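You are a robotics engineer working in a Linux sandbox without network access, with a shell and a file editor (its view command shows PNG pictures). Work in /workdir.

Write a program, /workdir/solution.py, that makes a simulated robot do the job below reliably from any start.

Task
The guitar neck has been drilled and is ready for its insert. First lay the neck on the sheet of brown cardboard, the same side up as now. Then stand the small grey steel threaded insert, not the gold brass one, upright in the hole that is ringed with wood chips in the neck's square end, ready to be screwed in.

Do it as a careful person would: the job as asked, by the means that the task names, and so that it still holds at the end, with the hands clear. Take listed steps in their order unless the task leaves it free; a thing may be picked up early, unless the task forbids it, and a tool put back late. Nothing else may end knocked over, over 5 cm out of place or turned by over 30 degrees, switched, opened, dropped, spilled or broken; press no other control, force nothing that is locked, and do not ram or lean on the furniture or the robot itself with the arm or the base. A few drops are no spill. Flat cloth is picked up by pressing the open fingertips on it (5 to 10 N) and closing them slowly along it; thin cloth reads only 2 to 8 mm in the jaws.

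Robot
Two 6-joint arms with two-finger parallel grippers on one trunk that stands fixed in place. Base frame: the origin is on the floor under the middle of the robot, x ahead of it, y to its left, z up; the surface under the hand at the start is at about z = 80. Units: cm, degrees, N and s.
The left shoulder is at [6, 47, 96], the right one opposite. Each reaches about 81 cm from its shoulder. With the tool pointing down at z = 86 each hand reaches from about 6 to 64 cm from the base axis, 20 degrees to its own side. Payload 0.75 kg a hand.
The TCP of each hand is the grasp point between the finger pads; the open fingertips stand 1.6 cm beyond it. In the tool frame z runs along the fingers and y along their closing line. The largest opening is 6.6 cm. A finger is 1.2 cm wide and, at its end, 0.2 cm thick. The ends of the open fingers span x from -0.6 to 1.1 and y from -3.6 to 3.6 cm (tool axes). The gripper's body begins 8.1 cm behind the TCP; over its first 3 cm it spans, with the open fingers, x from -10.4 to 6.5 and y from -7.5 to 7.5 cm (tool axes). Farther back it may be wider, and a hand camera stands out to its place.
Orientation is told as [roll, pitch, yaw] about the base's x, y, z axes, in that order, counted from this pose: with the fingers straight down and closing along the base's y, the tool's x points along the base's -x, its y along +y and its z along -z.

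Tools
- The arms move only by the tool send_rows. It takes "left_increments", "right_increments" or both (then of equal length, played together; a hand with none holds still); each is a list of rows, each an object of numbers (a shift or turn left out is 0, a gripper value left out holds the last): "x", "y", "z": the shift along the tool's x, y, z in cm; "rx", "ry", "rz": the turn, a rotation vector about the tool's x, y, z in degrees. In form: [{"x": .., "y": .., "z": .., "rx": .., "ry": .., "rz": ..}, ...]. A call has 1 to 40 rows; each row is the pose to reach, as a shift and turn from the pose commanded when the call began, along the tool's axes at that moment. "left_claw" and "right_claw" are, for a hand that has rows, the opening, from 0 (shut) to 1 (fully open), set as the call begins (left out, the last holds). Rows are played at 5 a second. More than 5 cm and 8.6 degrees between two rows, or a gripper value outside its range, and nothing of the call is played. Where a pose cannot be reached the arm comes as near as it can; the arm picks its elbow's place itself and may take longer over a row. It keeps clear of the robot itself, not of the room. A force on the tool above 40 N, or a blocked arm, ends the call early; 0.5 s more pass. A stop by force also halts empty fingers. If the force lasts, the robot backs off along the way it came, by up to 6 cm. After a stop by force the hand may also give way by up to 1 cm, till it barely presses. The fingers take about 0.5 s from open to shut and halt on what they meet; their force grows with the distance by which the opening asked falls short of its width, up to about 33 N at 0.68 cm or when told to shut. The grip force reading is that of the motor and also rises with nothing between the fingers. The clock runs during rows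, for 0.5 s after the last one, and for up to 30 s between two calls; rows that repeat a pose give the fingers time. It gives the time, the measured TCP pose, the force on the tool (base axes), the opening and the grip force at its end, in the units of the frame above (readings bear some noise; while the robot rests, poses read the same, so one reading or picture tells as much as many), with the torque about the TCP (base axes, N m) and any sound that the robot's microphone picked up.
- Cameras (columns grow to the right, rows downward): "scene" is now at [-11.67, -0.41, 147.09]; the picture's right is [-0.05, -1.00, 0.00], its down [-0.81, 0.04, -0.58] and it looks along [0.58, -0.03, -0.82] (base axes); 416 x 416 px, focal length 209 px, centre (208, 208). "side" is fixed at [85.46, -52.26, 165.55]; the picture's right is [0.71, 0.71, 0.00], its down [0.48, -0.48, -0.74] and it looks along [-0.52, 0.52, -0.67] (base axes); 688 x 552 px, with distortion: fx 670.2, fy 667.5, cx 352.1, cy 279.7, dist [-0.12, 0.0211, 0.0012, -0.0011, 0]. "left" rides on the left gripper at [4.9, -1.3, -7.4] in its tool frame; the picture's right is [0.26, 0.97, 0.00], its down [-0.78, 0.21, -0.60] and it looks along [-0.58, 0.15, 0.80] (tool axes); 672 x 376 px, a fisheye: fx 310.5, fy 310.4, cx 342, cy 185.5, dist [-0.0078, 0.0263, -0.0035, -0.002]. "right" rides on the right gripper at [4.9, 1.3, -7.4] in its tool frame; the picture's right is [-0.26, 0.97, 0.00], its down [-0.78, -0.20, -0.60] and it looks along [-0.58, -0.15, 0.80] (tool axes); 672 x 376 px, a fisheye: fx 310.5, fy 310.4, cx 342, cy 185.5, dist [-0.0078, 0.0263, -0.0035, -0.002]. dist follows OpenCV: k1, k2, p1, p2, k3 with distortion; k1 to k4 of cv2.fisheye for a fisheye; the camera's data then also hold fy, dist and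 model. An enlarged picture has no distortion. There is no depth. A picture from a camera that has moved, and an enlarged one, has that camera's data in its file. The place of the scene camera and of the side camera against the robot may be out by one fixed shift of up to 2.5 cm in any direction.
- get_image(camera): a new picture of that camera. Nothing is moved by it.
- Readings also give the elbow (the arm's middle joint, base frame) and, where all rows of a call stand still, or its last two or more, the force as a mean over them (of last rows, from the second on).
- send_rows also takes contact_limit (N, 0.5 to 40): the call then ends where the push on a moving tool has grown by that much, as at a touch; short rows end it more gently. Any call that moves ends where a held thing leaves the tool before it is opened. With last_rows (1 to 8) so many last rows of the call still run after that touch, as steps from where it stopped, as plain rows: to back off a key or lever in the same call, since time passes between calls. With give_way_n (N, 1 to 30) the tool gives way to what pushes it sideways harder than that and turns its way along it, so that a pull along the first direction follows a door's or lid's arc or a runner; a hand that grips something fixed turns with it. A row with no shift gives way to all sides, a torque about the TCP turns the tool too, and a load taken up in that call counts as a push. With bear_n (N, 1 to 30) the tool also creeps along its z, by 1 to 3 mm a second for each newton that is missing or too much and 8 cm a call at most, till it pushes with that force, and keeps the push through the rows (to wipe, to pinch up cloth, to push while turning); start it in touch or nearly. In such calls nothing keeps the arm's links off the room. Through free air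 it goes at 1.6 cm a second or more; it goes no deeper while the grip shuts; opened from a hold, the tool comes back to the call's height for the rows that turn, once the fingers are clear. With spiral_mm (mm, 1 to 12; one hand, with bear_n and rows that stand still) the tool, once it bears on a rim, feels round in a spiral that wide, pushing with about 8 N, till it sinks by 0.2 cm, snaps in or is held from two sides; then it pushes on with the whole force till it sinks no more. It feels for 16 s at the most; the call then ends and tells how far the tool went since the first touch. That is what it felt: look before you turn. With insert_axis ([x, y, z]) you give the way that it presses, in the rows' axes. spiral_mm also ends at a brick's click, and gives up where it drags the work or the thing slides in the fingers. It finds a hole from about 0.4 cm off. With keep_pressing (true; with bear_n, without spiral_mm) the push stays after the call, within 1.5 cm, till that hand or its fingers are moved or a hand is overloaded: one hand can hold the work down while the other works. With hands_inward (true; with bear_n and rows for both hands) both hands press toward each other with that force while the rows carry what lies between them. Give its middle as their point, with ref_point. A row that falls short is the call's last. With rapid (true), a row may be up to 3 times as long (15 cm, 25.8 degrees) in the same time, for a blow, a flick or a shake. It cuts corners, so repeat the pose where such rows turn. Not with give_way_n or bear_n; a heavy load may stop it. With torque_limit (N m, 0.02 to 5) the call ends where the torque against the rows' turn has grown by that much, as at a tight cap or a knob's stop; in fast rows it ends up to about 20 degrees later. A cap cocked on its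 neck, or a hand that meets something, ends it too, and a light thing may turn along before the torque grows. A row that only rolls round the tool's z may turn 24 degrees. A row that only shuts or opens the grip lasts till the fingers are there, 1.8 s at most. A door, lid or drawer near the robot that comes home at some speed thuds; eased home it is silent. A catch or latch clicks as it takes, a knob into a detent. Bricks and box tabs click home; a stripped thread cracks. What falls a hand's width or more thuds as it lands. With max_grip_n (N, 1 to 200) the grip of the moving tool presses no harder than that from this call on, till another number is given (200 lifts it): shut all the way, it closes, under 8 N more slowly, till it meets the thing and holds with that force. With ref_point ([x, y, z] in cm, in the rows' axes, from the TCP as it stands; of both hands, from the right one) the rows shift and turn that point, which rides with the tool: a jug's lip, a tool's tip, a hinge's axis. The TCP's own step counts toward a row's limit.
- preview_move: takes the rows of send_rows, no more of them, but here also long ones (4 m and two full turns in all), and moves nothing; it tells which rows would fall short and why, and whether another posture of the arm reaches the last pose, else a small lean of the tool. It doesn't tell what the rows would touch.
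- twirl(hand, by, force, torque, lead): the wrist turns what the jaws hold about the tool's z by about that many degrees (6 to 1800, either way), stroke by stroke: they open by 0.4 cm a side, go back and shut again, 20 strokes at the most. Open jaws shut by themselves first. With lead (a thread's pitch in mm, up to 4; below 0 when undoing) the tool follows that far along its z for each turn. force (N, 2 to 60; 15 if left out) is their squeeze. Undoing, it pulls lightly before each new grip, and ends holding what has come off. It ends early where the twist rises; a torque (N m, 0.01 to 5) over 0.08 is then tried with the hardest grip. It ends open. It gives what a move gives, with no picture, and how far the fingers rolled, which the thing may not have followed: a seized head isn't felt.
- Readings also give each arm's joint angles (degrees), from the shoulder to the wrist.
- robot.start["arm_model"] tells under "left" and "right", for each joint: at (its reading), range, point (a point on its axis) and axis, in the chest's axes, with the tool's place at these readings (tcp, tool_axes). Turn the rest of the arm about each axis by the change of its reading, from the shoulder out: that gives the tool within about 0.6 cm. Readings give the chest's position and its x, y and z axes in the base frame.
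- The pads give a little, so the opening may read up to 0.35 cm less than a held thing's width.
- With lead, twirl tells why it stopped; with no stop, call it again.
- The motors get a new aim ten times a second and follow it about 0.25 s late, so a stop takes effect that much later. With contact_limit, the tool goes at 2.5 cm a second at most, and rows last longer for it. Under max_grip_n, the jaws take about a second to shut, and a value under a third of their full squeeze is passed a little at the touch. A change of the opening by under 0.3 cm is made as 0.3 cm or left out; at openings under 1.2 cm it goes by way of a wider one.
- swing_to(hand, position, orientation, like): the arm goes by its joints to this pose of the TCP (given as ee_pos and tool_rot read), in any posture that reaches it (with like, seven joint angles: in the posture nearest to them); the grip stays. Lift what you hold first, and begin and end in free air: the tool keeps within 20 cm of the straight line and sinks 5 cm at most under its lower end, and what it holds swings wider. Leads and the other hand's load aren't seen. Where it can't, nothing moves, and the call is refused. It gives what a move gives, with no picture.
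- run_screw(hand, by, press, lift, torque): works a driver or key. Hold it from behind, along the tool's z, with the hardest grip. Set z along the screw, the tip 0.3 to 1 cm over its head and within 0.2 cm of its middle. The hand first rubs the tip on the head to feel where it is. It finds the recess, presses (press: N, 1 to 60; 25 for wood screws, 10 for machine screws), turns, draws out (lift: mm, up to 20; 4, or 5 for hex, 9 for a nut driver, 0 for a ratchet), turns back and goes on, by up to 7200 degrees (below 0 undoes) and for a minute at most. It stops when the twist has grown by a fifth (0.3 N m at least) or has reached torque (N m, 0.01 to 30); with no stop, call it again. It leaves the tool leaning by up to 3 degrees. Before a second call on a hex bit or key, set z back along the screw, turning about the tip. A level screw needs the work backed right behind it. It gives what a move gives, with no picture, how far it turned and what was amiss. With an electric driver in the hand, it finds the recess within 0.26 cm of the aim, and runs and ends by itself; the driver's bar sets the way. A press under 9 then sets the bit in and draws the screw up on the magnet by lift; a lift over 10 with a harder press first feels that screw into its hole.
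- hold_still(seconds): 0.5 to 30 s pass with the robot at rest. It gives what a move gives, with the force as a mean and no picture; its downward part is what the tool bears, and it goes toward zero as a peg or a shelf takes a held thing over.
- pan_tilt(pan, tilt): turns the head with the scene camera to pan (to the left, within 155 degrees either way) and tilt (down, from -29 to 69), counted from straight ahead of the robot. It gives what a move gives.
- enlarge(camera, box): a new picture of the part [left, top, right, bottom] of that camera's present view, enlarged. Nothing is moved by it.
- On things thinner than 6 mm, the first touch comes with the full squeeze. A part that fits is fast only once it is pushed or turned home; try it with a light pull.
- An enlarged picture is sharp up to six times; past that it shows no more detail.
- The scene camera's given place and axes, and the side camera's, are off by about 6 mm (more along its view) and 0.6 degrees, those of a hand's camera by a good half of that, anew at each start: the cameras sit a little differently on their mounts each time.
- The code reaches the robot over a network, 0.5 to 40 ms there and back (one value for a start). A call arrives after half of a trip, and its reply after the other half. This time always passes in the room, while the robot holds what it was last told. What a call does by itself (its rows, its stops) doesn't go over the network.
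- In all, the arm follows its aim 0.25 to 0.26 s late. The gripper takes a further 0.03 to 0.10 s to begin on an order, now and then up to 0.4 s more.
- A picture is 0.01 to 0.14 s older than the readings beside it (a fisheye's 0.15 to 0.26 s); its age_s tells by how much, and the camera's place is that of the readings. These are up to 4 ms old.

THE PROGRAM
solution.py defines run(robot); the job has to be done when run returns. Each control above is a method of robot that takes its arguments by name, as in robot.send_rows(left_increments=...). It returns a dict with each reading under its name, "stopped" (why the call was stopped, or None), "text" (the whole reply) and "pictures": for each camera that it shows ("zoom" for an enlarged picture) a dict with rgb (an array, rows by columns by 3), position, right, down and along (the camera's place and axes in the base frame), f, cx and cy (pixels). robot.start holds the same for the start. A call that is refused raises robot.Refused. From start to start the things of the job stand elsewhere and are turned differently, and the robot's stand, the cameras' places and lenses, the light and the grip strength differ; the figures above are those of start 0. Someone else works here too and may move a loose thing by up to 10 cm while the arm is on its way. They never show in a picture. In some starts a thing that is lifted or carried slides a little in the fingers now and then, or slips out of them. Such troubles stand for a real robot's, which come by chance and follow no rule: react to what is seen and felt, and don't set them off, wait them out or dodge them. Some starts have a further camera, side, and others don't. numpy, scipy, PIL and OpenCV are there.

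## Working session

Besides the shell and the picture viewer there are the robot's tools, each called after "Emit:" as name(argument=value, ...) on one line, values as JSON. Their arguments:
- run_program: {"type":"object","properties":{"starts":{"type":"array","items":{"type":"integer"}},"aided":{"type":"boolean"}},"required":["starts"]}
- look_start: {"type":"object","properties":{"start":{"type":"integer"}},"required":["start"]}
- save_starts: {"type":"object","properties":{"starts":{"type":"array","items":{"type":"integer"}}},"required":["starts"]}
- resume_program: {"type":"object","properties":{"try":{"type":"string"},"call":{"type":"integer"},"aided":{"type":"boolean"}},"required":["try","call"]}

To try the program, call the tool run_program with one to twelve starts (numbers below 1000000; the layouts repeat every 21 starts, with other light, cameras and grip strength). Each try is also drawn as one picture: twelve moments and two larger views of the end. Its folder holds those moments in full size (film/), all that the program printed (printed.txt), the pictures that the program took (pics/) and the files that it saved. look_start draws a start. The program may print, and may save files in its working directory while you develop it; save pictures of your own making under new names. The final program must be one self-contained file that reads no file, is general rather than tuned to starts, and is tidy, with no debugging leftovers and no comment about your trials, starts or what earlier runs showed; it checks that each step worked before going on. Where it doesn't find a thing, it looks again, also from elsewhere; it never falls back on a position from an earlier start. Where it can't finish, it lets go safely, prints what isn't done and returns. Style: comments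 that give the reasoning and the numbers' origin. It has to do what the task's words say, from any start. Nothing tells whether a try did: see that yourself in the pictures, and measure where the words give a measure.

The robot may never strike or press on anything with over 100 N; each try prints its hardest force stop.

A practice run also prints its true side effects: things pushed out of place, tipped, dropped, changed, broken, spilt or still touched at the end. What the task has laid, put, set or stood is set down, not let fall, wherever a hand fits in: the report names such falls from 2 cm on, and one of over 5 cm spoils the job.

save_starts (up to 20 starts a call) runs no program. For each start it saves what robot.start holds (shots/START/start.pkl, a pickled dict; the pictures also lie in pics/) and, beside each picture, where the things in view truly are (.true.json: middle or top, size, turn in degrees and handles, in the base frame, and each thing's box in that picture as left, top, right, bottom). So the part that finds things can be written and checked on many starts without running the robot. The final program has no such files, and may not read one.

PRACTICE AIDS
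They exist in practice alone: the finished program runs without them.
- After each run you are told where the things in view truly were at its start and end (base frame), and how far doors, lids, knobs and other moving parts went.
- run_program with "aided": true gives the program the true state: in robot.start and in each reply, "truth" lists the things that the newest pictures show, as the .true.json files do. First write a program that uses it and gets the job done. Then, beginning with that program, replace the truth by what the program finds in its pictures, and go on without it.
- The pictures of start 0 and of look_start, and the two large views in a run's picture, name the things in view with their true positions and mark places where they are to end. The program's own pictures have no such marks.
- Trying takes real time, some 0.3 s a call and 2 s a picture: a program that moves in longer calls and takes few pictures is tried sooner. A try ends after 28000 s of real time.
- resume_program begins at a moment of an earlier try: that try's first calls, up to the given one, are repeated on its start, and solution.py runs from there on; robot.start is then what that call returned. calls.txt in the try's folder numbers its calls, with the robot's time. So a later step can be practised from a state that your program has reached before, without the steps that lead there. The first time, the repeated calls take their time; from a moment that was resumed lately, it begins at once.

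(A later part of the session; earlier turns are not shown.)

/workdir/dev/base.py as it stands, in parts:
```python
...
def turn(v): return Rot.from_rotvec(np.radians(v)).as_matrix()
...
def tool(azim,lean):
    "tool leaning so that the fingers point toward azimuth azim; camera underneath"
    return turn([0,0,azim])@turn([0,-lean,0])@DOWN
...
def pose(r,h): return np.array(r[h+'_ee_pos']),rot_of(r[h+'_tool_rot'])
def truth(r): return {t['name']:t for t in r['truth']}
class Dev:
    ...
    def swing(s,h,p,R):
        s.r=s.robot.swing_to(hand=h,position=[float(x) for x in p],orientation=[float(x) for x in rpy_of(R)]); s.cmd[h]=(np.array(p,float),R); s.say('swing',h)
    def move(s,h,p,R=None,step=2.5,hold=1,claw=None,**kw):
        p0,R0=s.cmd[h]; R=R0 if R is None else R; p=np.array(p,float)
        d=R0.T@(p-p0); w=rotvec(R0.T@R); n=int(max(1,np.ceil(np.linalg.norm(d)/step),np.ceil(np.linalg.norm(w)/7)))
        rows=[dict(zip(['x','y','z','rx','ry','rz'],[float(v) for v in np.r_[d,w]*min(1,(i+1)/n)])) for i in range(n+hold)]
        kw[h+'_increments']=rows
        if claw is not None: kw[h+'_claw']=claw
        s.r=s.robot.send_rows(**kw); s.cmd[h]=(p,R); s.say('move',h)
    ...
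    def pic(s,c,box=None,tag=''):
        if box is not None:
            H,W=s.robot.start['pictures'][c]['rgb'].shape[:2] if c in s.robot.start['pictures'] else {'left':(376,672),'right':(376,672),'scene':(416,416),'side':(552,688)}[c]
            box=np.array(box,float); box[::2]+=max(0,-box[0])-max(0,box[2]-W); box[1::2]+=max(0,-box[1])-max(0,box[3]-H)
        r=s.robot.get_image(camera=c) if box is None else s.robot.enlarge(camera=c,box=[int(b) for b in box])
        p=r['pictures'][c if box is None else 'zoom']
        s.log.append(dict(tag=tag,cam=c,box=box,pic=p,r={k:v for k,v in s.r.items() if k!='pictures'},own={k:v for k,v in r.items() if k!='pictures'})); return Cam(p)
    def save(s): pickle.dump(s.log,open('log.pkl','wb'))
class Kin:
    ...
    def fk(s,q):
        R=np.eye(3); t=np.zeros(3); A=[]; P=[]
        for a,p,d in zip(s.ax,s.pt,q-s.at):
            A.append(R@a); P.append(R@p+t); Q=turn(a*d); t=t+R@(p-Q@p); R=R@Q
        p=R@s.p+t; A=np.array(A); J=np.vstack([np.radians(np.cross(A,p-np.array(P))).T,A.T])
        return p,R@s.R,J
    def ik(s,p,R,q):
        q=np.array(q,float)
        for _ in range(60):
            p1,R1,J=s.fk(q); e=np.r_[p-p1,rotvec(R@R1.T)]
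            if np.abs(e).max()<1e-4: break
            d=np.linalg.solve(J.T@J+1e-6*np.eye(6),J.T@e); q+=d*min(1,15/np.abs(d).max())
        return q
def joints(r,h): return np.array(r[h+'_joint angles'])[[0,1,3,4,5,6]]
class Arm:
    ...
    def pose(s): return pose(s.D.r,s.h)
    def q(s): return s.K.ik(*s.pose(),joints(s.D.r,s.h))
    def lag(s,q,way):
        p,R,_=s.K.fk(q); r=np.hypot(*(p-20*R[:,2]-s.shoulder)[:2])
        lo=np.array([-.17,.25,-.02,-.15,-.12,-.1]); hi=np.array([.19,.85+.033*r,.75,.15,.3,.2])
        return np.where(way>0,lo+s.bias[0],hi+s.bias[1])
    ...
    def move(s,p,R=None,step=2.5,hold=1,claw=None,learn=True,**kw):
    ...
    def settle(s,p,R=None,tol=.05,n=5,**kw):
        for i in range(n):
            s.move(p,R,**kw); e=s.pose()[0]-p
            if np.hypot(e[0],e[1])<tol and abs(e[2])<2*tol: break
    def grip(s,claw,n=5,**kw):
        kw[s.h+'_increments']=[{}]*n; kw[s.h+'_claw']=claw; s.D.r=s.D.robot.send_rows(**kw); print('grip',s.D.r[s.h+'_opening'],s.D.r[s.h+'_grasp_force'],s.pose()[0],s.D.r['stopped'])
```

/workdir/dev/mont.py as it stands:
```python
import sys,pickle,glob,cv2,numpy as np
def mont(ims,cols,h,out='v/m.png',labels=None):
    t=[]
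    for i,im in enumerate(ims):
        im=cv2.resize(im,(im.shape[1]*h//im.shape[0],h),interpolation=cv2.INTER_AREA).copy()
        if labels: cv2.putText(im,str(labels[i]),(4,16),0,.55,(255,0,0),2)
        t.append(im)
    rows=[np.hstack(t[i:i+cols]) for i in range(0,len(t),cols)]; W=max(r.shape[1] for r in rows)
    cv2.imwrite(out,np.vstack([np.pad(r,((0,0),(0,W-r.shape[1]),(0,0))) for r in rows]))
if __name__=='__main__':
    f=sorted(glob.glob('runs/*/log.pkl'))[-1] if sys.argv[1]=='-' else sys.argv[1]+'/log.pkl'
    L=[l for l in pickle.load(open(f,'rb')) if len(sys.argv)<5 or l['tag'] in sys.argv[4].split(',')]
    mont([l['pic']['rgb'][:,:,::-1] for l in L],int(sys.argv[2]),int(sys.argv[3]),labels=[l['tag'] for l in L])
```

Emit:
run_program(starts=[3], aided=true)

```text
start 3: the program ran to its end; ended at 30 s after 39 calls; force stops 0; side effects: none; picture: runs/012_start3/film.png
truly, at the start (base frame, cm): guitar neck middle [31.5, -18.4, 81.3], turned -90.0 degrees; cardboard sheet middle [55.5, 5.5, 80.2], turned 90.0 degrees; steel threaded insert middle [46.5, -3.5, 81.0], turned 90.0 degrees; neck heel hole top [31.5, 8.0, 80.9], turned -90.0 degrees; brass threaded insert middle [46.5, 6.5, 81.0], turned 90.0 degrees; right bench drawer middle [42.2, -13.0, 67.8], slid to 0.0 (shut 0.0, open 34.0)
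truly, at the end (base frame, cm): guitar neck middle [31.5, -18.4, 81.3], turned -90.0 degrees; cardboard sheet middle [55.5, 5.5, 80.2], turned 90.0 degrees; steel threaded insert middle [31.5, 8.0, 83.3], turned 83.0 degrees; neck heel hole top [31.5, 8.0, 80.9], turned -90.0 degrees; brass threaded insert middle [46.5, 6.5, 81.0], turned 90.0 degrees; plywood board middle [62.6, -55.1, 97.8], turned -90.0 degrees; grip mat middle [63.5, -56.5, 97.2], its own corners [[50.2, -36.0, 97.2], [50.2, -76.1, 97.2], [71.0, -77.3, 97.2], [80.0, -36.0, 97.2]], 100% lying open; drill press table middle [64.5, -55.6, 95.4], slid to 0.0 (shut 0.0, open 4.0); quill lock lever middle [63.9, -47.4, 128.0], turned to 70.0 degrees (shut 0.0, open 70.0); drill chuck middle [65.0, -55.0, 118.1], turned to 0.0 degrees (shut 0.0, open 360.0)
truly, parts that move: right bench drawer slides from 0 (shut) to 340 (open) mm: 0 at the start, 0 to 0 on the way, 0 at the end; drill press table slides from 0 (shut) to 40 (open) mm: 0 at the start, 0 to 0 on the way, 0 at the end; quill lock lever turns from 0 (shut) to 70 (open) degrees: 70 at the start, 70 to 70 on the way, 70 at the end; drill chuck turns from 0 (shut) to 360 (open) degrees: 0 at the start, 0 to 0 on the way, 0 at the end; left bench drawer slides from 0 (shut) to 340 (open) mm: 0 at the start, 0 to 0 on the way, 0 at the end
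 9.2, 6.6] op 6.6 0.0  []
swing left t 3.1 p [46.34 -3.12 91.96] err [-0.16  0.38 -1.04] [1.2 1.1 0.5] F [-19.0, 23.5, -2.7] op 6.6 0.1  []
grip 3.01 0.1 [46.42 -3.27 92.02] None
mv [46.83 -2.83 87.5 ] e [-0.01  0.03 -0.25] [ 0.2 -0.   0.1] F [4.0, -5.8, 5.5] 3.01 0.0 
mv [46.89 -2.83 84.77] e [0.05 0.03 0.02] [ 0.1 -0.1  0.1] F [3.2, -4.9, 4.9] 3.01 0.2 
TRUTH ([46.5, -3.5, 81.0], 0, 90.0)
mv [46.8  -2.79 83.47] e [-0.04  0.07 -0.08] [ 0.2 -0.   0.2] F [1.3, -2.3, 4.0] 3.01 0.2 
mv [46.73 -2.9  82.79] e [-0.11 -0.04 -0.16] [-0.2  0.2 -0.4] F [-7.0, 7.1, 4.6] 3.01 0.1 
grip 1.12 20.0 [46.73 -2.85 82.46] None
TRUTH ([46.6, -3.5, 81.1], 0, 89.0)
mv [46.83 -2.8  88.33] e [-0.01  0.06 -0.42] [ 0.4  0.2 -0.2] F [3.2, -3.3, -7.2] 1.12 20.1 
TRUTH ([46.6, -3.4, 86.9], 0, 89.0)
mv [31.59  7.92 88.38] e [ 0.09 -0.08  0.48] [-0.1 -0.1  0.1] F [10.2, -13.7, -2.2] 1.12 20.4 
mv [31.84  8.57 87.29] e [-0.   -0.07  0.14] [-0.3 -0.4 -0.1] F [0.8, -2.3, 6.8] 1.12 20.0 
mv [31.85  8.62 86.57] e [ 0.01 -0.02  0.02] [ 0.  0. -0.] F [-0.1, -2.5, 5.4] 1.12 20.2 
TRUTH ([31.7, 7.8, 85.3], 1, 88.0)
mv [31.56  8.72 86.44] e [-0.09 -0.1   0.17] [-0.2  0.4  0.2] F [10.1, -13.4, -3.8] 1.12 20.3 
mv [31.73  8.84 86.11] e [ 0.08  0.02 -0.16] [ 0.2 -0.   0.4] F [0.0, -1.7, 6.2] 1.12 20.2 
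mv [31.72  8.86 86.16] e [ 0.07  0.04 -0.11] [-0.   0.1  0.3] F [8.6, -13.4, -3.5] 1.12 20.1 
TRUTH ([31.5, 8.0, 84.9], 1, 89.0)
mv [31.73  8.86 85.84] e [ 0.01  0.   -0.02] [-0.2  0.2 -0.1] F [-0.3, -1.4, 5.5] 1.12 20.0 
TRUTH ([31.6, 8.0, 84.5], 1, 88.0)
mv [31.58  8.84 85.58] e [-0.05 -0.02  0.04] [-0.2  0.2  0.1] F [3.1, -2.1, 5.6] 1.12 20.3 
TRUTH ([31.4, 8.0, 84.3], 1, 88.0)
mv [31.6   8.8  85.28] e [-0.03 -0.06  0.04] [-0.2  0.2  0.1] F [1.7, -1.6, 5.5] 1.12 19.8 
TRUTH ([31.4, 8.0, 84.0], 1, 88.0)
mv [31.53  8.78 84.98] e [-0.1  -0.08  0.04] [-0.2  0.2  0.1] F [2.0, -2.5, 5.9] 1.12 20.1 
TRUTH ([31.4, 7.9, 83.7], 1, 88.0)
mv [31.57  8.83 84.72] e [-0.06 -0.03  0.08] [-0.3  0.1 -0.1] F [0.7, -4.3, 5.6] 1.12 19.3 
TRUTH ([31.4, 8.0, 83.4], 1, 83.0)
mv [31.6   8.78 84.67] e [-0.03 -0.08  0.33] [-0.5 -0.  -0. ] F [2.1, 0.8, 12.3] 1.12 19.4 
TRUTH ([31.4, 8.0, 83.4], 1, 83.0)
mv [31.63  8.72 84.67] e [ 0.   -0.14  0.63] [-0.6 -0.2 -0. ] F [0.5, 2.2, 15.8] 1.12 19.4 
TRUTH ([31.4, 7.9, 83.4], 2, 83.0)
grip 3.01 0.0 [31.65  8.71 84.68] None
TRUTH ([31.5, 7.9, 83.3], 0, 83.0)
mv [31.62  8.96 88.08] e [-0.01  0.1   0.04] [-0.   0.1 -0.1] F [-1.9, 0.7, -8.6] 3.01 0.0 
TRUTH ([31.5, 8.0, 83.3], 0, 83.0)
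```

```bash
cd /workdir; python3 dev/mont.py - 5 270 above,at,held,lifted,overhole,aligned,down,open,up
```

```text
(no output)
```

View /workdir/v/m.png

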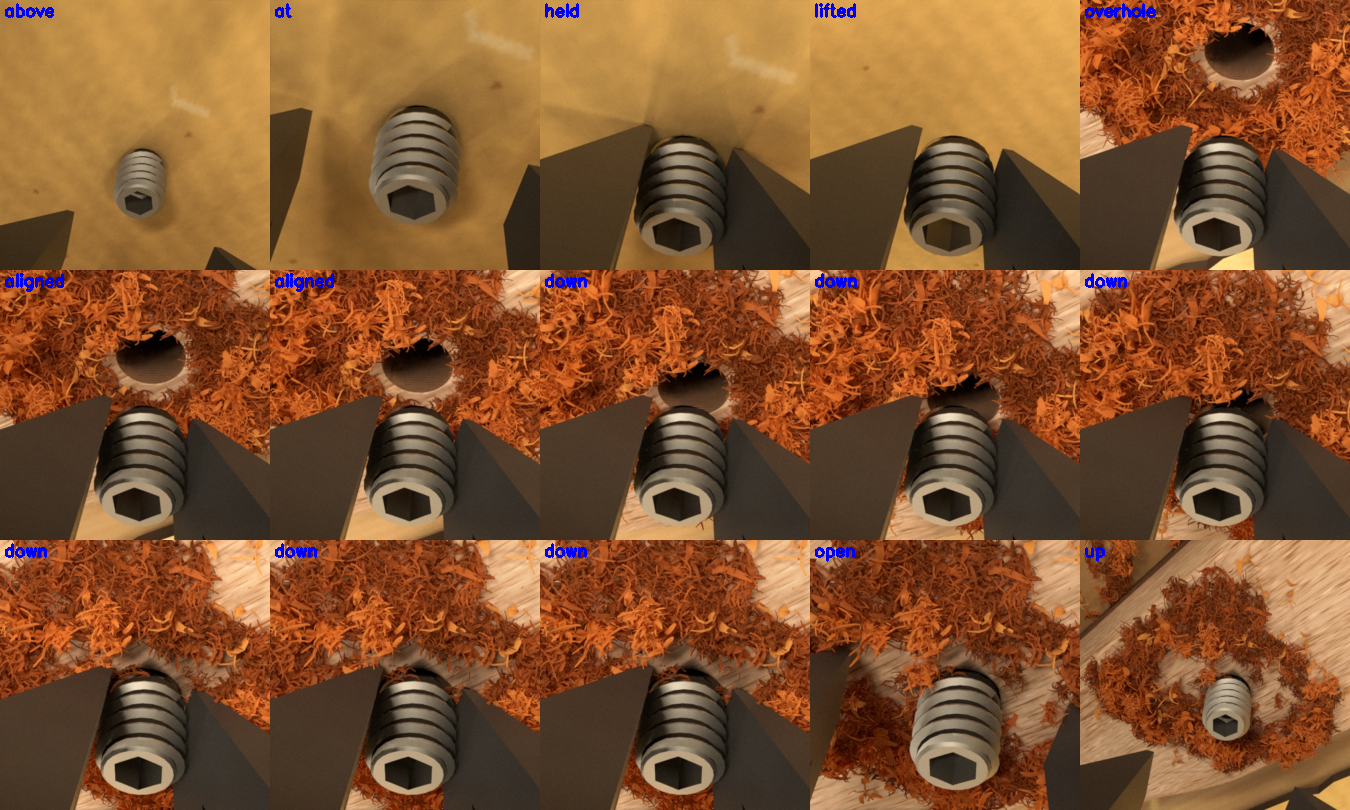

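```bash
cd /workdir; sed -n 24,32p runs/012_start3/calls.txt; cat > dev/e5.py <<'EOF'
def run(robot):
    np.set_printoptions(precision=2,suppress=True,linewidth=200)
    r=robot.start; print(list(r.keys())[-6:]); p,R=pose(r,'left'); dR=turn([.27,-3.1,-1.1]); ax=[float(x) for x in (dR@R).T@[0,0,-1]]
    def st(r,tag):
        t=truth(robot.enlarge(camera='left',box=[290,70,400,180])); s=t['steel threaded insert']; print(tag,pose(r,'left')[0],r['left_wrist_force'],r['left_opening'],r['stopped'],s['centre'],s['tilt'],t['neck heel hole']['top'],[l for l in r['text'].split('\n') if not l.startswith(('left_','right_','chest','head','time','left joints'))])
    st(r,'start')
    r=robot.send_rows(left_increments=[{}]*10,bear_n=6,spiral_mm=3,insert_axis=ax); st(r,'spiral')
    r=robot.send_rows(left_increments=[{}]*5,left_claw=.45); st(r,'open')
EOF
cat dev/base.py dev/e5.py > solution.py
```

```text
24 21.9 s send_rows
25 21.9 s enlarge
26 22.9 s send_rows
27 22.9 s enlarge
28 23.8 s send_rows
29 23.8 s enlarge
30 24.8 s send_rows
31 24.8 s enlarge
32 25.7 s send_rows
```

Emit:
resume_program(try="runs/012_start3", call=29, aided=true)

```text
start 3: the program ran to its end; ended at 43 s after 5 calls; force stops 0; side effects: neck is still touched; picture: runs/013_start3/film.png
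truly, at the start (base frame, cm): guitar neck middle [31.5, -18.4, 81.3], turned -90.0 degrees; cardboard sheet middle [55.5, 5.5, 80.2], turned 90.0 degrees; steel threaded insert middle [46.5, -3.5, 81.0], turned 90.0 degrees; neck heel hole top [31.5, 8.0, 80.9], turned -90.0 degrees; brass threaded insert middle [46.5, 6.5, 81.0], turned 90.0 degrees; right bench drawer middle [42.2, -13.0, 67.8], slid to 0.0 (shut 0.0, open 34.0)
truly, at the end (base frame, cm): guitar neck middle [31.5, -18.0, 81.3], turned -91.0 degrees; cardboard sheet middle [55.5, 5.5, 80.2], turned 90.0 degrees; steel threaded insert middle [31.8, 8.3, 83.3], turned 81.0 degrees; neck heel hole top [31.8, 8.3, 80.9], turned -91.0 degrees; brass threaded insert middle [46.5, 6.5, 81.0], turned 90.0 degrees; plywood board middle [62.6, -55.1, 97.8], turned -90.0 degrees; grip mat middle [63.5, -56.5, 97.2], its own corners [[50.2, -36.0, 97.2], [50.2, -76.1, 97.2], [71.0, -77.3, 97.2], [80.0, -36.0, 97.2]], 100% lying open; drill press table middle [64.5, -55.6, 95.4], slid to 0.0 (shut 0.0, open 4.0); quill lock lever middle [63.9, -47.4, 128.0], turned to 70.0 degrees (shut 0.0, open 70.0); drill chuck middle [65.0, -55.0, 118.1], turned to 0.0 degrees (shut 0.0, open 360.0)
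truly, parts that move: right bench drawer slides from 0 (shut) to 340 (open) mm: 0 at the start, 0 to 0 on the way, 0 at the end; drill press table slides from 0 (shut) to 40 (open) mm: 0 at the start, 0 to 0 on the way, 0 at the end; quill lock lever turns from 0 (shut) to 70 (open) degrees: 70 at the start, 70 to 70 on the way, 70 at the end; drill chuck turns from 0 (shut) to 360 (open) degrees: 0 at the start, 0 to 0 on the way, 0 at the end; left bench drawer slides from 0 (shut) to 340 (open) mm: 0 at the start, 0 to 0 on the way, 0 at the end
['chest axes', 'head pan, tilt', '5.73 times; it has an f, cx and cy of its own', 'truth', 'pictures', 'arm_model']
start [31.54  8.78 84.95] [1.8, -2.5, 5.5] 1.12 None [31.4, 7.9, 83.7] 1 [31.5, 8.0, 80.9] ['5.73 times; it has an f, cx and cy of its own']
spiral [31.98  9.13 84.66] [-3.7, 5.8, 12.0] 1.12 None [31.8, 8.3, 83.4] 1 [31.8, 8.3, 80.9] ['the left tool went since the first touch: [0.43, 0.38, 0.0]']
open [31.78  8.91 84.7 ] [-9.4, 8.1, 9.6] 2.98 None [31.8, 8.3, 83.3] 0 [31.8, 8.3, 80.9] []
```

```bash
cd /workdir; cat > dev/e5.py <<'EOF'
def run(robot):
    import builtins,io,contextlib
    np.set_printoptions(precision=2,suppress=True,linewidth=200)
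    D=Dev(robot); A=Arm(D,'left'); p0,R=A.pose(); A.R=R; q=A.q(); A.way=np.array([1,1,1,1,-1,1.]); D.cmd['left']=A.K.fk(q-A.lag(q,A.way))[:2]
    def st(tag):
        D.pic('left',[290,70,400,180],tag); t=truth(D.log[-1]['own']); s=t['steel threaded insert']; print(tag,A.pose()[0]-p0,D.r['left_wrist_force'][2],D.r['left_opening'],s['centre'],s['tilt'],t['neck heel hole']['top'])
    for d in [(0,1.2),(0,.4),(0,.2),(0,.1),(0,0),(0,-.1),(0,-.2),(0,-.4),(.1,0),(.2,0),(-.1,0),(-.2,0)]:
        p=p0+[.1+d[0],.07+d[1],0]
        with contextlib.redirect_stdout(io.StringIO()):
            A.move(A.pose()[0]+[0,0,.9],learn=False); A.settle(p+[0,0,.6],n=3); A.move(p+[0,0,.2]); A.move(p-[0,0,.1]); pre=A.pose()[0]-p0; A.move(p-[0,0,.65],learn=False,hold=2)
        st(str(d)+str(pre))
    D.save()
EOF
cat dev/base.py dev/e5.py > solution.py
```

```text
(no output)
```

Emit:
resume_program(try="runs/012_start3", call=29, aided=true)

```text
start 3: the program ran to its end; ended at 100 s after 92 calls; force stops 0; side effects: neck is still touched; insert is still touched; picture: runs/014_start3/film.png
truly, at the start (base frame, cm): guitar neck middle [31.5, -18.4, 81.3], turned -90.0 degrees; cardboard sheet middle [55.5, 5.5, 80.2], turned 90.0 degrees; steel threaded insert middle [46.5, -3.5, 81.0], turned 90.0 degrees; neck heel hole top [31.5, 8.0, 80.9], turned -90.0 degrees; brass threaded insert middle [46.5, 6.5, 81.0], turned 90.0 degrees; right bench drawer middle [42.2, -13.0, 67.8], slid to 0.0 (shut 0.0, open 34.0)
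truly, at the end (base frame, cm): guitar neck middle [31.4, -18.3, 81.3], turned -90.0 degrees; cardboard sheet middle [55.5, 5.5, 80.2], turned 90.0 degrees; steel threaded insert middle [31.3, 8.0, 83.3], turned 75.0 degrees; neck heel hole top [31.3, 8.1, 80.9], turned -90.0 degrees; brass threaded insert middle [46.5, 6.5, 81.0], turned 90.0 degrees; plywood board middle [62.6, -55.1, 97.8], turned -90.0 degrees; grip mat middle [63.5, -56.5, 97.2], its own corners [[50.2, -36.0, 97.2], [50.2, -76.1, 97.2], [71.0, -77.3, 97.2], [80.0, -36.0, 97.2]], 100% lying open; drill press table middle [64.5, -55.6, 95.4], slid to 0.0 (shut 0.0, open 4.0); quill lock lever middle [63.9, -47.4, 128.0], turned to 70.0 degrees (shut 0.0, open 70.0); drill chuck middle [65.0, -55.0, 118.1], turned to 0.0 degrees (shut 0.0, open 360.0)
truly, parts that move: right bench drawer slides from 0 (shut) to 340 (open) mm: 0 at the start, 0 to 0 on the way, 0 at the end; drill press table slides from 0 (shut) to 40 (open) mm: 0 at the start, 0 to 0 on the way, 0 at the end; quill lock lever turns from 0 (shut) to 70 (open) degrees: 70 at the start, 70 to 70 on the way, 70 at the end; drill chuck turns from 0 (shut) to 360 (open) degrees: 0 at the start, 0 to 0 on the way, 0 at the end
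(0, 1.2)[ 0.07  1.37 -0.07] [ 0.3   1.12 -0.32] 9.3 1.12 [31.6, 9.1, 83.4] 1 [31.5, 8.0, 80.9]
(0, 0.4)[ 0.03  0.53 -0.24] [ 0.18  0.33 -0.3 ] 9.9 1.12 [31.5, 8.3, 83.4] 1 [31.5, 8.0, 80.9]
(0, 0.2)[ 0.18  0.32 -0.1 ] [ 0.15  0.19 -0.32] 11.4 1.12 [31.6, 8.1, 83.4] 3 [31.6, 8.1, 80.9]
(0, 0.1)[ 0.03  0.22 -0.21] [ 0.2   0.07 -0.31] 11.2 1.12 [31.6, 7.9, 83.4] 2 [31.6, 8.0, 80.9]
(0, 0)[ 0.04  0.15 -0.23] [ 0.07  0.07 -0.31] 11.7 1.12 [31.5, 7.9, 83.4] 2 [31.5, 8.0, 80.9]
(0, -0.1)[ 0.16  0.01 -0.08] [ 0.28 -0.09 -0.3 ] 12.3 1.12 [31.7, 7.8, 83.4] 2 [31.4, 8.0, 80.9]
(0, -0.2)[ 0.1  -0.11 -0.14] [ 0.15 -0.16 -0.32] 12.8 1.12 [31.5, 7.8, 83.4] 2 [31.4, 7.9, 80.9]
(0, -0.4)[ 0.17 -0.39 -0.07] [ 0.14 -0.36 -0.3 ] 11.5 1.12 [31.5, 7.6, 83.4] 2 [31.4, 8.0, 80.9]
(0.1, 0)[ 0.19  0.05 -0.09] [ 0.22  0.07 -0.29] 10.6 1.12 [31.5, 8.1, 83.4] 2 [31.4, 7.8, 80.9]
(0.2, 0)[ 0.25  0.08 -0.09] [ 0.32 -0.01 -0.31] 10.7 1.12 [31.6, 8.0, 83.4] 3 [31.4, 7.8, 80.9]
(-0.1, 0)[-0.14  0.21 -0.17] [ 0.11 -0.06 -0.31] 11.7 1.12 [31.4, 7.9, 83.3] 3 [31.4, 7.9, 80.9]
(-0.2, 0)[-0.06  0.17 -0.16] [ 0.03  0.03 -0.31] 11.3 1.12 [31.3, 8.0, 83.3] 0 [31.3, 8.1, 80.9]
```

```bash
cd /workdir; ls runs/013_start3/pics | tail -3; python3 - <<'EOF'
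import sys; sys.path.insert(0,'dev'); from mont import *
L=pickle.load(open('runs/012_start3/log.pkl','rb')); g=lambda t:[l['pic']['rgb'][:,:,::-1] for l in L if l['tag']==t][0]
M=pickle.load(open('runs/014_start3/log.pkl','rb'))
z=cv2.imread(sorted(glob.glob('runs/013_start3/pics/*zoom.png'))[-1])
gam=lambda a:(255*(a/255.)**.6).astype(np.uint8)
mont([gam(g('at')[200:600,150:550]),gam(g('open')[270:670,180:580]),gam(z[270:670,180:580]),gam(g('overhole')[0:300,250:550]),gam(M[0]['pic']['rgb'][200:600,200:600,::-1]),gam(M[-1]['pic']['rgb'][270:670,150:550,::-1])],3,450)
EOF
```

```text
038_zoom.png
040_zoom.json
040_zoom.png
```

View /workdir/v/m.png

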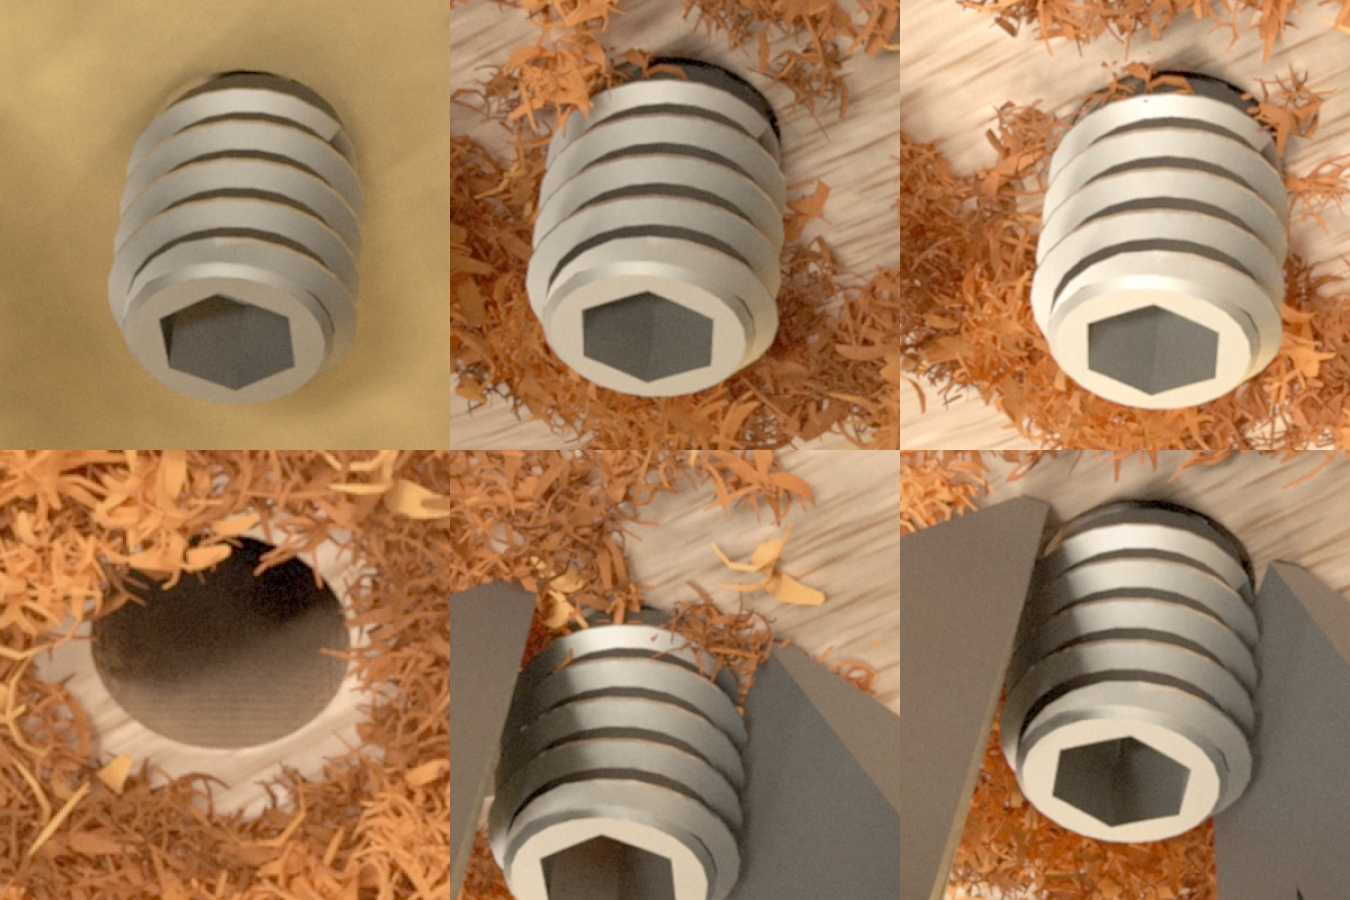

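```bash
cd /workdir; tail -5 runs/012_start3/calls.txt; cat > dev/e5.py <<'EOF'
def run(robot):
    import builtins,io,contextlib
    np.set_printoptions(precision=2,suppress=True,linewidth=200)
    D=Dev(robot); A=Arm(D,'left'); p0,R=A.pose(); A.R=R; q=A.q(); A.way=np.array([1,1,1,1,-1,1.]); D.cmd['left']=A.K.fk(q-A.lag(q,A.way))[:2]
    quiet=lambda:contextlib.redirect_stdout(io.StringIO())
    def st(tag):
        D.pic('left',[290,50,400,160],tag); t=truth(D.log[-1]['own']); s=t['steel threaded insert']; print(tag,A.pose()[0]-p0,D.r['left_wrist_force'][2],D.r['left_opening'],s['centre'],s['tilt'],t['neck heel hole']['top'])
        return np.array(s['centre']),np.array(t['neck heel hole']['top'])
    p=np.array([31.8,8.8,85.05])
    with quiet(): A.move(p+[0,0,1.5]); A.settle(p+[0,0,.8],n=3); A.move(p+[0,0,.3]); A.move(p+[0,0,.1]); A.grip(0,8,max_grip_n=20)
    p0=A.pose()[0]; st('regrip')
    for d in [(0,0),(0,1.2),(0,0),(0,.1),(0,.2),(0,.3),(0,.45)]:
        with quiet():
            A.move(A.pose()[0]+[0,0,.9],learn=False); A.settle(p0+[*d,.8],n=3); A.move(p0+[*d,.4]); A.move(p0+[*d,.15]); A.move(p0+[*d,-.35],learn=False,hold=2)
        st('press'+str(d))
        if 0<d[1]<1:
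            with quiet(): A.grip(.35,5)
            st('  open')
            with quiet(): A.grip(0,8)
    D.save()
EOF
cat dev/base.py dev/e5.py > solution.py
```

```text
35 26.7 s enlarge
36 29.2 s send_rows
37 29.3 s enlarge
38 30.4 s send_rows
39 30.4 s enlarge
```

Emit:
resume_program(try="runs/012_start3", call=39, aided=true)

```text
start 3: the program ran to its end; ended at 98 s after 69 calls; force stops 0; side effects: neck is still touched; insert is still touched; picture: runs/015_start3/film.png
truly, at the start (base frame, cm): guitar neck middle [31.5, -18.4, 81.3], turned -90.0 degrees; cardboard sheet middle [55.5, 5.5, 80.2], turned 90.0 degrees; steel threaded insert middle [46.5, -3.5, 81.0], turned 90.0 degrees; neck heel hole top [31.5, 8.0, 80.9], turned -90.0 degrees; brass threaded insert middle [46.5, 6.5, 81.0], turned 90.0 degrees; right bench drawer middle [42.2, -13.0, 67.8], slid to 0.0 (shut 0.0, open 34.0)
truly, at the end (base frame, cm): guitar neck middle [31.6, -18.1, 81.3], turned -91.0 degrees; cardboard sheet middle [55.5, 5.5, 80.2], turned 90.0 degrees; steel threaded insert middle [31.9, 8.3, 83.3], turned 83.0 degrees; neck heel hole top [31.9, 8.3, 80.9], turned -91.0 degrees; brass threaded insert middle [46.5, 6.5, 81.0], turned 90.0 degrees; plywood board middle [62.6, -55.1, 97.8], turned -90.0 degrees; grip mat middle [63.5, -56.5, 97.2], its own corners [[50.2, -36.0, 97.2], [50.2, -76.1, 97.2], [71.0, -77.3, 97.2], [80.0, -36.0, 97.2]], 100% lying open; drill press table middle [64.5, -55.6, 95.4], slid to 0.0 (shut 0.0, open 4.0); quill lock lever middle [63.9, -47.4, 128.0], turned to 70.0 degrees (shut 0.0, open 70.0); drill chuck middle [65.0, -55.0, 118.1], turned to 0.0 degrees (shut 0.0, open 360.0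)
truly, parts that move: right bench drawer slides from 0 (shut) to 340 (open) mm: 0 at the start, 0 to 0 on the way, 0 at the end; drill press table slides from 0 (shut) to 40 (open) mm: 0 at the start, 0 to 0 on the way, 0 at the end; quill lock lever turns from 0 (shut) to 70 (open) degrees: 70 at the start, 70 to 70 on the way, 70 at the end; drill chuck turns from 0 (shut) to 360 (open) degrees: 0 at the start, 0 to 0 on the way, 0 at the end
regrip [0. 0. 0.] 4.6 1.08 [31.6, 8.1, 83.3] 0 [31.6, 8.0, 80.9]
press(0, 0) [ 0.01 -0.08 -0.02] 11.1 1.08 [31.7, 8.0, 83.3] 0 [31.6, 8.0, 80.9]
press(0, 1.2) [0.04 1.07 0.02] 10.0 1.08 [31.7, 9.1, 83.3] 0 [31.6, 8.0, 80.9]
press(0, 0) [ 0.01  0.02 -0.01] 11.0 1.08 [31.7, 8.0, 83.3] 0 [31.7, 8.0, 80.9]
press(0, 0.1) [ 0.01  0.06 -0.02] 12.3 1.08 [31.7, 8.0, 83.3] 0 [31.7, 8.0, 80.9]
  open [ 0.07  0.14 -0.36] 5.9 2.29 [31.7, 8.0, 83.3] 0 [31.7, 8.0, 80.9]
press(0, 0.2) [ 0.01  0.13 -0.39] 7.3 1.12 [31.7, 8.1, 83.3] 1 [31.7, 8.1, 80.9]
  open [-0.01  0.14 -0.43] 6.4 2.33 [31.7, 8.1, 83.3] 0 [31.7, 8.1, 80.9]
press(0, 0.3) [-0.09  0.37 -0.3 ] 6.9 1.12 [31.7, 8.2, 83.3] 2 [31.7, 8.2, 80.9]
  open [-0.04  0.39 -0.31] 1.3 2.33 [31.8, 8.2, 83.3] 0 [31.7, 8.2, 80.9]
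press(0, 0.45) [-0.02  0.42 -0.33] 8.0 1.12 [31.8, 8.3, 83.3] 1 [31.8, 8.3, 80.9]
  open [-0.02  0.48 -0.42] 4.1 2.29 [31.8, 8.3, 83.3] 0 [31.8, 8.3, 80.9]
```

```bash
cd /workdir; cat > dev/e5.py <<'EOF'
def run(robot):
    import builtins,io,contextlib
    np.set_printoptions(precision=2,suppress=True,linewidth=200)
    D=Dev(robot); A=Arm(D,'left'); p0,R=A.pose(); A.R=R; q=A.q(); A.way=np.array([1,1,1,1,-1,1.]); D.cmd['left']=A.K.fk(q-A.lag(q,A.way))[:2]
    quiet=lambda:contextlib.redirect_stdout(io.StringIO())
    def st(tag):
        D.pic('left',[290,50,400,160],tag); t=truth(D.log[-1]['own']); s=t['steel threaded insert']; d=np.array(s['centre'])-t['neck heel hole']['top']; print(tag,A.pose()[0]-p0,D.r['left_wrist_force'][2],'ins-hole',d,s['tilt'],t['neck heel hole']['top'][:2])
        return d
    p=np.array([31.72,8.76,85.05])
    for d in [(0,.15),(0,-.15),(.15,0),(-.15,0),(0,.25),(0,.35)]:
        with quiet(): A.move(p+[0,0,1.2]); A.settle(p+[0,0,.8],n=3); A.move(p+[0,0,.35]); A.move(p+[0,0,.15]); A.grip(0,8,max_grip_n=20); p0=A.pose()[0]; A.move(p0+[0,0,.9],learn=False)
        e=st('lifted'); p=(A.pose()[0]-e+[*d,0])*[1,1,0]+[0,0,p0[2]]
        with quiet(): A.settle(p+[0,0,.6],n=4); A.move(p+[0,0,.35]); A.move(p+[0,0,.15])
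        st('  above'+str(d))
        with quiet(): A.move(p+[0,0,-.12],learn=False,hold=2)
        st('  touch')
        with quiet(): A.grip(.35,8)
        e=st('  open'); p=A.pose()[0]*[1,1,0]+[0,0,85.05]
    D.save()
EOF
cat dev/base.py dev/e5.py > solution.py
```

```text
(no output)
```

Emit:
resume_program(try="runs/012_start3", call=39, aided=true)

```text
start 3: the program ran to its end; ended at 136 s after 112 calls; force stops 0; side effects: none; picture: runs/016_start3/film.png
truly, at the start (base frame, cm): guitar neck middle [31.5, -18.4, 81.3], turned -90.0 degrees; cardboard sheet middle [55.5, 5.5, 80.2], turned 90.0 degrees; steel threaded insert middle [46.5, -3.5, 81.0], turned 90.0 degrees; neck heel hole top [31.5, 8.0, 80.9], turned -90.0 degrees; brass threaded insert middle [46.5, 6.5, 81.0], turned 90.0 degrees; right bench drawer middle [42.2, -13.0, 67.8], slid to 0.0 (shut 0.0, open 34.0)
truly, at the end (base frame, cm): guitar neck middle [31.5, -18.0, 81.3], turned -90.0 degrees; cardboard sheet middle [55.5, 5.5, 80.2], turned 90.0 degrees; steel threaded insert middle [31.7, 8.6, 83.4], turned 114.0 degrees; neck heel hole top [31.7, 8.4, 80.9], turned -90.0 degrees; brass threaded insert middle [46.5, 6.5, 81.0], turned 90.0 degrees; plywood board middle [62.6, -55.1, 97.8], turned -90.0 degrees; grip mat middle [63.5, -56.5, 97.2], its own corners [[50.2, -36.0, 97.2], [50.2, -76.1, 97.2], [71.0, -77.3, 97.2], [80.0, -36.0, 97.2]], 100% lying open; drill press table middle [64.5, -55.6, 95.4], slid to 0.0 (shut 0.0, open 4.0); quill lock lever middle [63.9, -47.4, 128.0], turned to 70.0 degrees (shut 0.0, open 70.0); drill chuck middle [65.0, -55.0, 118.1], turned to 0.0 degrees (shut 0.0, open 360.0)
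truly, parts that move: right bench drawer slides from 0 (shut) to 340 (open) mm: 0 at the start, 0 to 0 on the way, 0 at the end; drill press table slides from 0 (shut) to 40 (open) mm: 0 at the start, 0 to 0 on the way, 0 at the end; quill lock lever turns from 0 (shut) to 70 (open) degrees: 70 at the start, 70 to 70 on the way, 70 at the end; drill chuck turns from 0 (shut) to 360 (open) degrees: 0 at the start, 0 to 0 on the way, 0 at the end
lifted [ 0.64 -0.46  2.8 ] -6.8 ins-hole [ 0.7 -0.5  5.3] 2 [31.5, 8.0]
  above(0, 0.15) [-0.15  0.05  0.21] 5.5 ins-hole [-0.1  0.1  2.6] 0 [31.5, 8.0]
  touch [ 0.03  0.16 -0.01] 7.7 ins-hole [0.  0.  2.4] 0 [31.6, 8.1]
  open [ 0.06  0.16 -0.02] 1.3 ins-hole [0.  0.  2.4] 0 [31.6, 8.1]
lifted [ 0.14 -0.17  1.68] -9.1 ins-hole [ 0.2 -0.2  4.1] 1 [31.6, 8.1]
  above(0, -0.15) [-0.09 -0.06  0.17] 5.3 ins-hole [0.  0.1 2.6] 1 [31.5, 8.0]
  touch [-0.09 -0.12  0.01] 8.1 ins-hole [0.1 0.  2.4] 1 [31.5, 8.0]
  open [-0.05 -0.1   0.  ] 1.6 ins-hole [0.1 0.  2.4] 0 [31.5, 8.0]
lifted [0.09 0.11 1.15] -9.0 ins-hole [0.1 0.  3.6] 0 [31.6, 8.2]
  above(0.15, 0) [0.12 0.05 0.24] 9.2 ins-hole [ 0.  -0.2  2.4] 21 [32.0, 8.2]
  touch [ 0.38 -0.09  0.27] 10.2 ins-hole [ 0.2 -0.3  2.5] 32 [32.0, 8.2]
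  open [ 0.26  0.17 -0.21] 4.0 ins-hole [0.  0.1 2.4] 0 [32.0, 8.2]
lifted [ 0.   -0.01  0.76] -9.9 ins-hole [0.  0.  3.2] 0 [32.0, 8.2]
  above(-0.15, 0) [-0.24  0.12  0.11] 0.3 ins-hole [-0.2  0.1  2.5] 0 [32.0, 8.2]
  touch [-0.19  0.04 -0.03] 5.7 ins-hole [0.  0.  2.4] 0 [31.8, 8.3]
  open [-0.18  0.06 -0.03] 1.2 ins-hole [0.  0.  2.4] 0 [31.8, 8.3]
lifted [0.02 0.06 0.94] -8.8 ins-hole [ 0.1 -0.1  3.4] 1 [31.7, 8.4]
  above(0, 0.25) [-0.12  0.52  0.1 ] 5.7 ins-hole [0.  0.4 2.5] 1 [31.7, 8.4]
  touch [-0.13  0.48  0.02] 5.7 ins-hole [0.  0.4 2.5] 1 [31.7, 8.4]
  open [-0.17  0.44  0.03] -1.3 ins-hole [0.  0.4 2.4] 0 [31.7, 8.4]
lifted [ 0.05 -0.03  0.87] -9.4 ins-hole [0.  0.2 3.3] 2 [31.7, 8.4]
  above(0, 0.35) [0.05 0.11 0.25] 5.7 ins-hole [0.  0.3 2.7] 3 [31.7, 8.4]
  touch [ 0.05  0.07 -0.02] 5.0 ins-hole [0.  0.3 2.5] 2 [31.7, 8.4]
  open [ 0.09  0.07 -0.03] 1.6 ins-hole [0.  0.2 2.5] 7 [31.7, 8.4]
```

```bash
cd /workdir; cat > dev/e3.py <<'EOF'
def run(robot):
    D=Dev(robot); D.say=lambda *a:None; out=[]; h='left'; K=Kin(robot.start,h)
    def rec(tag):
        q=K.ik(*pose(D.r,h),joints(D.r,h)); qc=K.ik(*D.cmd[h],q); out.append((h,tag,D.r['time_s'],q,qc,pose(D.r,h)[0],D.cmd[h][0].copy(),pose(D.r,h)[1],joints(D.r,h),D.r['left_wrist_force']))
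    R=tool(-20,5); p=np.array([59,27.7,97.]); D.swing(h,p,R); rec('swing')
    p=p-[0,0,5]; D.move(h,p,R,hold=2); rec('down')
    for i in range(14): p=p-[0,0,.1]; D.move(h,p,R,hold=0); rec('z.1')
    for i in range(14): p=p-[0,0,.03]; D.move(h,p,R,hold=0); rec('z.03')
    qc=out[-1][4]
    for j,st in ((0,.06),(4,.1),(3,.1)):
        for sg in (1,-1):
            for i in range(10):
                qc=qc+np.eye(6)[j]*st*sg; P,Q,_=K.fk(qc); D.move(h,P,Q,hold=0); rec('j%d%+d'%(j,sg))
    pickle.dump(out,open('log.pkl','wb'))
EOF
cat dev/base.py dev/e3.py > solution.py
```

```text
(no output)
```

Emit:
run_program(starts=[12], aided=true)

```text
start 12: the program ran to its end; ended at 68 s after 90 calls; force stops 0; side effects: none; picture: runs/017_start12/film.png
truly, at the start (base frame, cm): guitar neck middle [31.5, -18.4, 81.3], turned -90.0 degrees; cardboard sheet middle [55.2, 8.4, 80.2], turned 88.0 degrees; steel threaded insert middle [45.9, -0.3, 81.0], turned 88.0 degrees; neck heel hole top [31.5, 8.0, 80.9], turned -90.0 degrees; brass threaded insert middle [46.2, 9.7, 81.0], turned 88.0 degrees
truly, at the end (base frame, cm): guitar neck middle [31.5, -18.4, 81.3], turned -90.0 degrees; cardboard sheet middle [55.2, 8.4, 80.2], turned 88.0 degrees; steel threaded insert middle [45.9, -0.3, 81.0], turned 88.0 degrees; neck heel hole top [31.5, 8.0, 80.9], turned -90.0 degrees; brass threaded insert middle [46.2, 9.7, 81.0], turned 88.0 degrees; pencil middle [84.5, 30.0, 80.4], turned -90.0 degrees; neck ferrule middle [90.0, 27.0, 80.6], turned -90.0 degrees; neck ferrule middle [90.0, 24.2, 80.6], turned -90.0 degrees; walnut trial block middle [88.5, 14.0, 81.4], turned -84.0 degrees; neck bolt middle [92.0, 31.4, 80.8], turned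 -160.0 degrees; neck bolt middle [91.5, 36.2, 80.8], turned -156.0 degrees; neck bolt middle [90.3, 40.9, 80.8], turned -173.0 degrees; neck ferrule middle [92.8, 27.0, 80.6], turned -90.0 degrees; sanding block middle [77.0, 57.0, 81.5], turned -10.0 degrees; neck ferrule middle [92.8, 24.2, 80.6], turned -90.0 degrees; hardware tray middle [96.0, 33.0, 81.1], turned -90.0 degrees
```

```bash
cd /workdir; python3 -c "import matplotlib; print(matplotlib.__version__)"; python3 - <<'EOF'
import sys; sys.path.insert(0,'dev'); from base import *; import glob
np.set_printoptions(precision=0,suppress=True,linewidth=250)
L=pickle.load(open(sorted(glob.glob('runs/*/log.pkl'))[-1],'rb')); M=turn([0,0,20])
for tag in dict.fromkeys(l[1] for l in L[2:]):
    I=[i for i,l in enumerate(L) if l[1]==tag]; d=np.array([M@(L[i][5]-L[i-1][5]) for i in I])*100; c=M@(L[I[0]][6]-L[I[0]-1][6])*100
    print(tag,'cmd',c); [print('   ',n,d[:,k].round().astype(int)) for k,n in enumerate('rtz')]
    if tag[0]=='z': print('    q2',[float(L[i][8][1]) for i in I]); print('    q4',[float(L[i][8][2]) for i in I])
EOF
```

```text
z.1 cmd [  0.   0. -10.]
    r [  1  -6  -1  -1   5   2   5   0  -1   3  -4  -2 -12  -1]
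    t [ 1  1  1 -1  1  1  0  4 -4  0  3 -3  1  0]
    z [ -9 -32  -3  -4  -2  -2  -8 -18 -14  -2 -21 -16 -26  -3]
    q2 [43.1, 43.1, 43.1, 43.2, 43.2, 43.2, 43.3, 43.3, 43.4, 43.4, 43.4, 43.4, 43.4, 43.4]
    q4 [51.6, 52.2, 52.3, 52.3, 52.3, 52.3, 52.4, 52.6, 52.7, 52.7, 53.1, 53.4, 53.9, 53.9]
z.03 cmd [ 0.  0. -3.]
    r [-1  3  2  0  1  0  1  1  0  0 -2  3  5 -1]
    t [ 1  0  0  0  1  0  0  3  1  0 -1  1  1 -1]
    z [-2  0 -1 -1 -2  0 -1 -6 -3 -2 -4 -2 -2 -8]
    q2 [43.4, 43.5, 43.5, 43.5, 43.5, 43.5, 43.5, 43.5, 43.5, 43.6, 43.6, 43.6, 43.6, 43.6]
    q4 [53.9, 53.9, 53.9, 53.9, 53.9, 53.9, 53.9, 54.0, 54.0, 54.0, 54.0, 54.1, 54.1, 54.2]
j0+1 cmd [-0. -6. -0.]
    r [-1  0 -2 -1 -1 -1 -2 -1  2 -1]
    t [ 1  0 -1 -9 -1 -1 -7  0 -5 -9]
    z [-3 -3 -2 -2 -2 -1 -1 -3 -8  0]
j0-1 cmd [0. 6. 0.]
    r [ 0  1  0  0  0  0  3 -2  1  0]
    t [-1 -1  0  0  0  6 11  0  0  0]
    z [ 0  1 -1 -1 -2 -1  1  0  1 -1]
j4+1 cmd [-3.  0. -0.]
    r [  1  -6   1  -1   0  -9  -1   0 -18   1]
    t [ 1 -6  4  6  1  0  6  0 -6  0]
    z [  0   5   0   0  -2 -17  -3   0   3   1]
j4-1 cmd [ 3. -0.  0.]
    r [ 2  5  2  8  1  1  0  0 14  0]
    t [10 -2  1  1  0 -1  0  1  1  0]
    z [ 3 14  2 -1  0  0 -1 -1  0 -2]
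j3+1 cmd [-0. -3.  0.]
    r [ 0  0  3 -2 -2 -1  0 -9 -2  0]
    t [  1   0   0  -1 -18   0   0   1  -1  -1]
    z [ -1   0  -2  -3 -19  -1  -1 -15  -3   0]
j3-1 cmd [-0.  3. -0.]
    r [ 1  4  2  1  1  0 -2  0  0  0]
    t [ 0 -1  0 -1  0  0 11  0  0  0]
    z [ 0 13  2  2  0  0  0 -1 -1 -1]Traceback (most recent call last):
  File "<string>", line 1, in <module>
    import matplotlib; print(matplotlib.__version__)
    ^^^^^^^^^^^^^^^^^
ModuleNotFoundError: No module named 'matplotlib'
```

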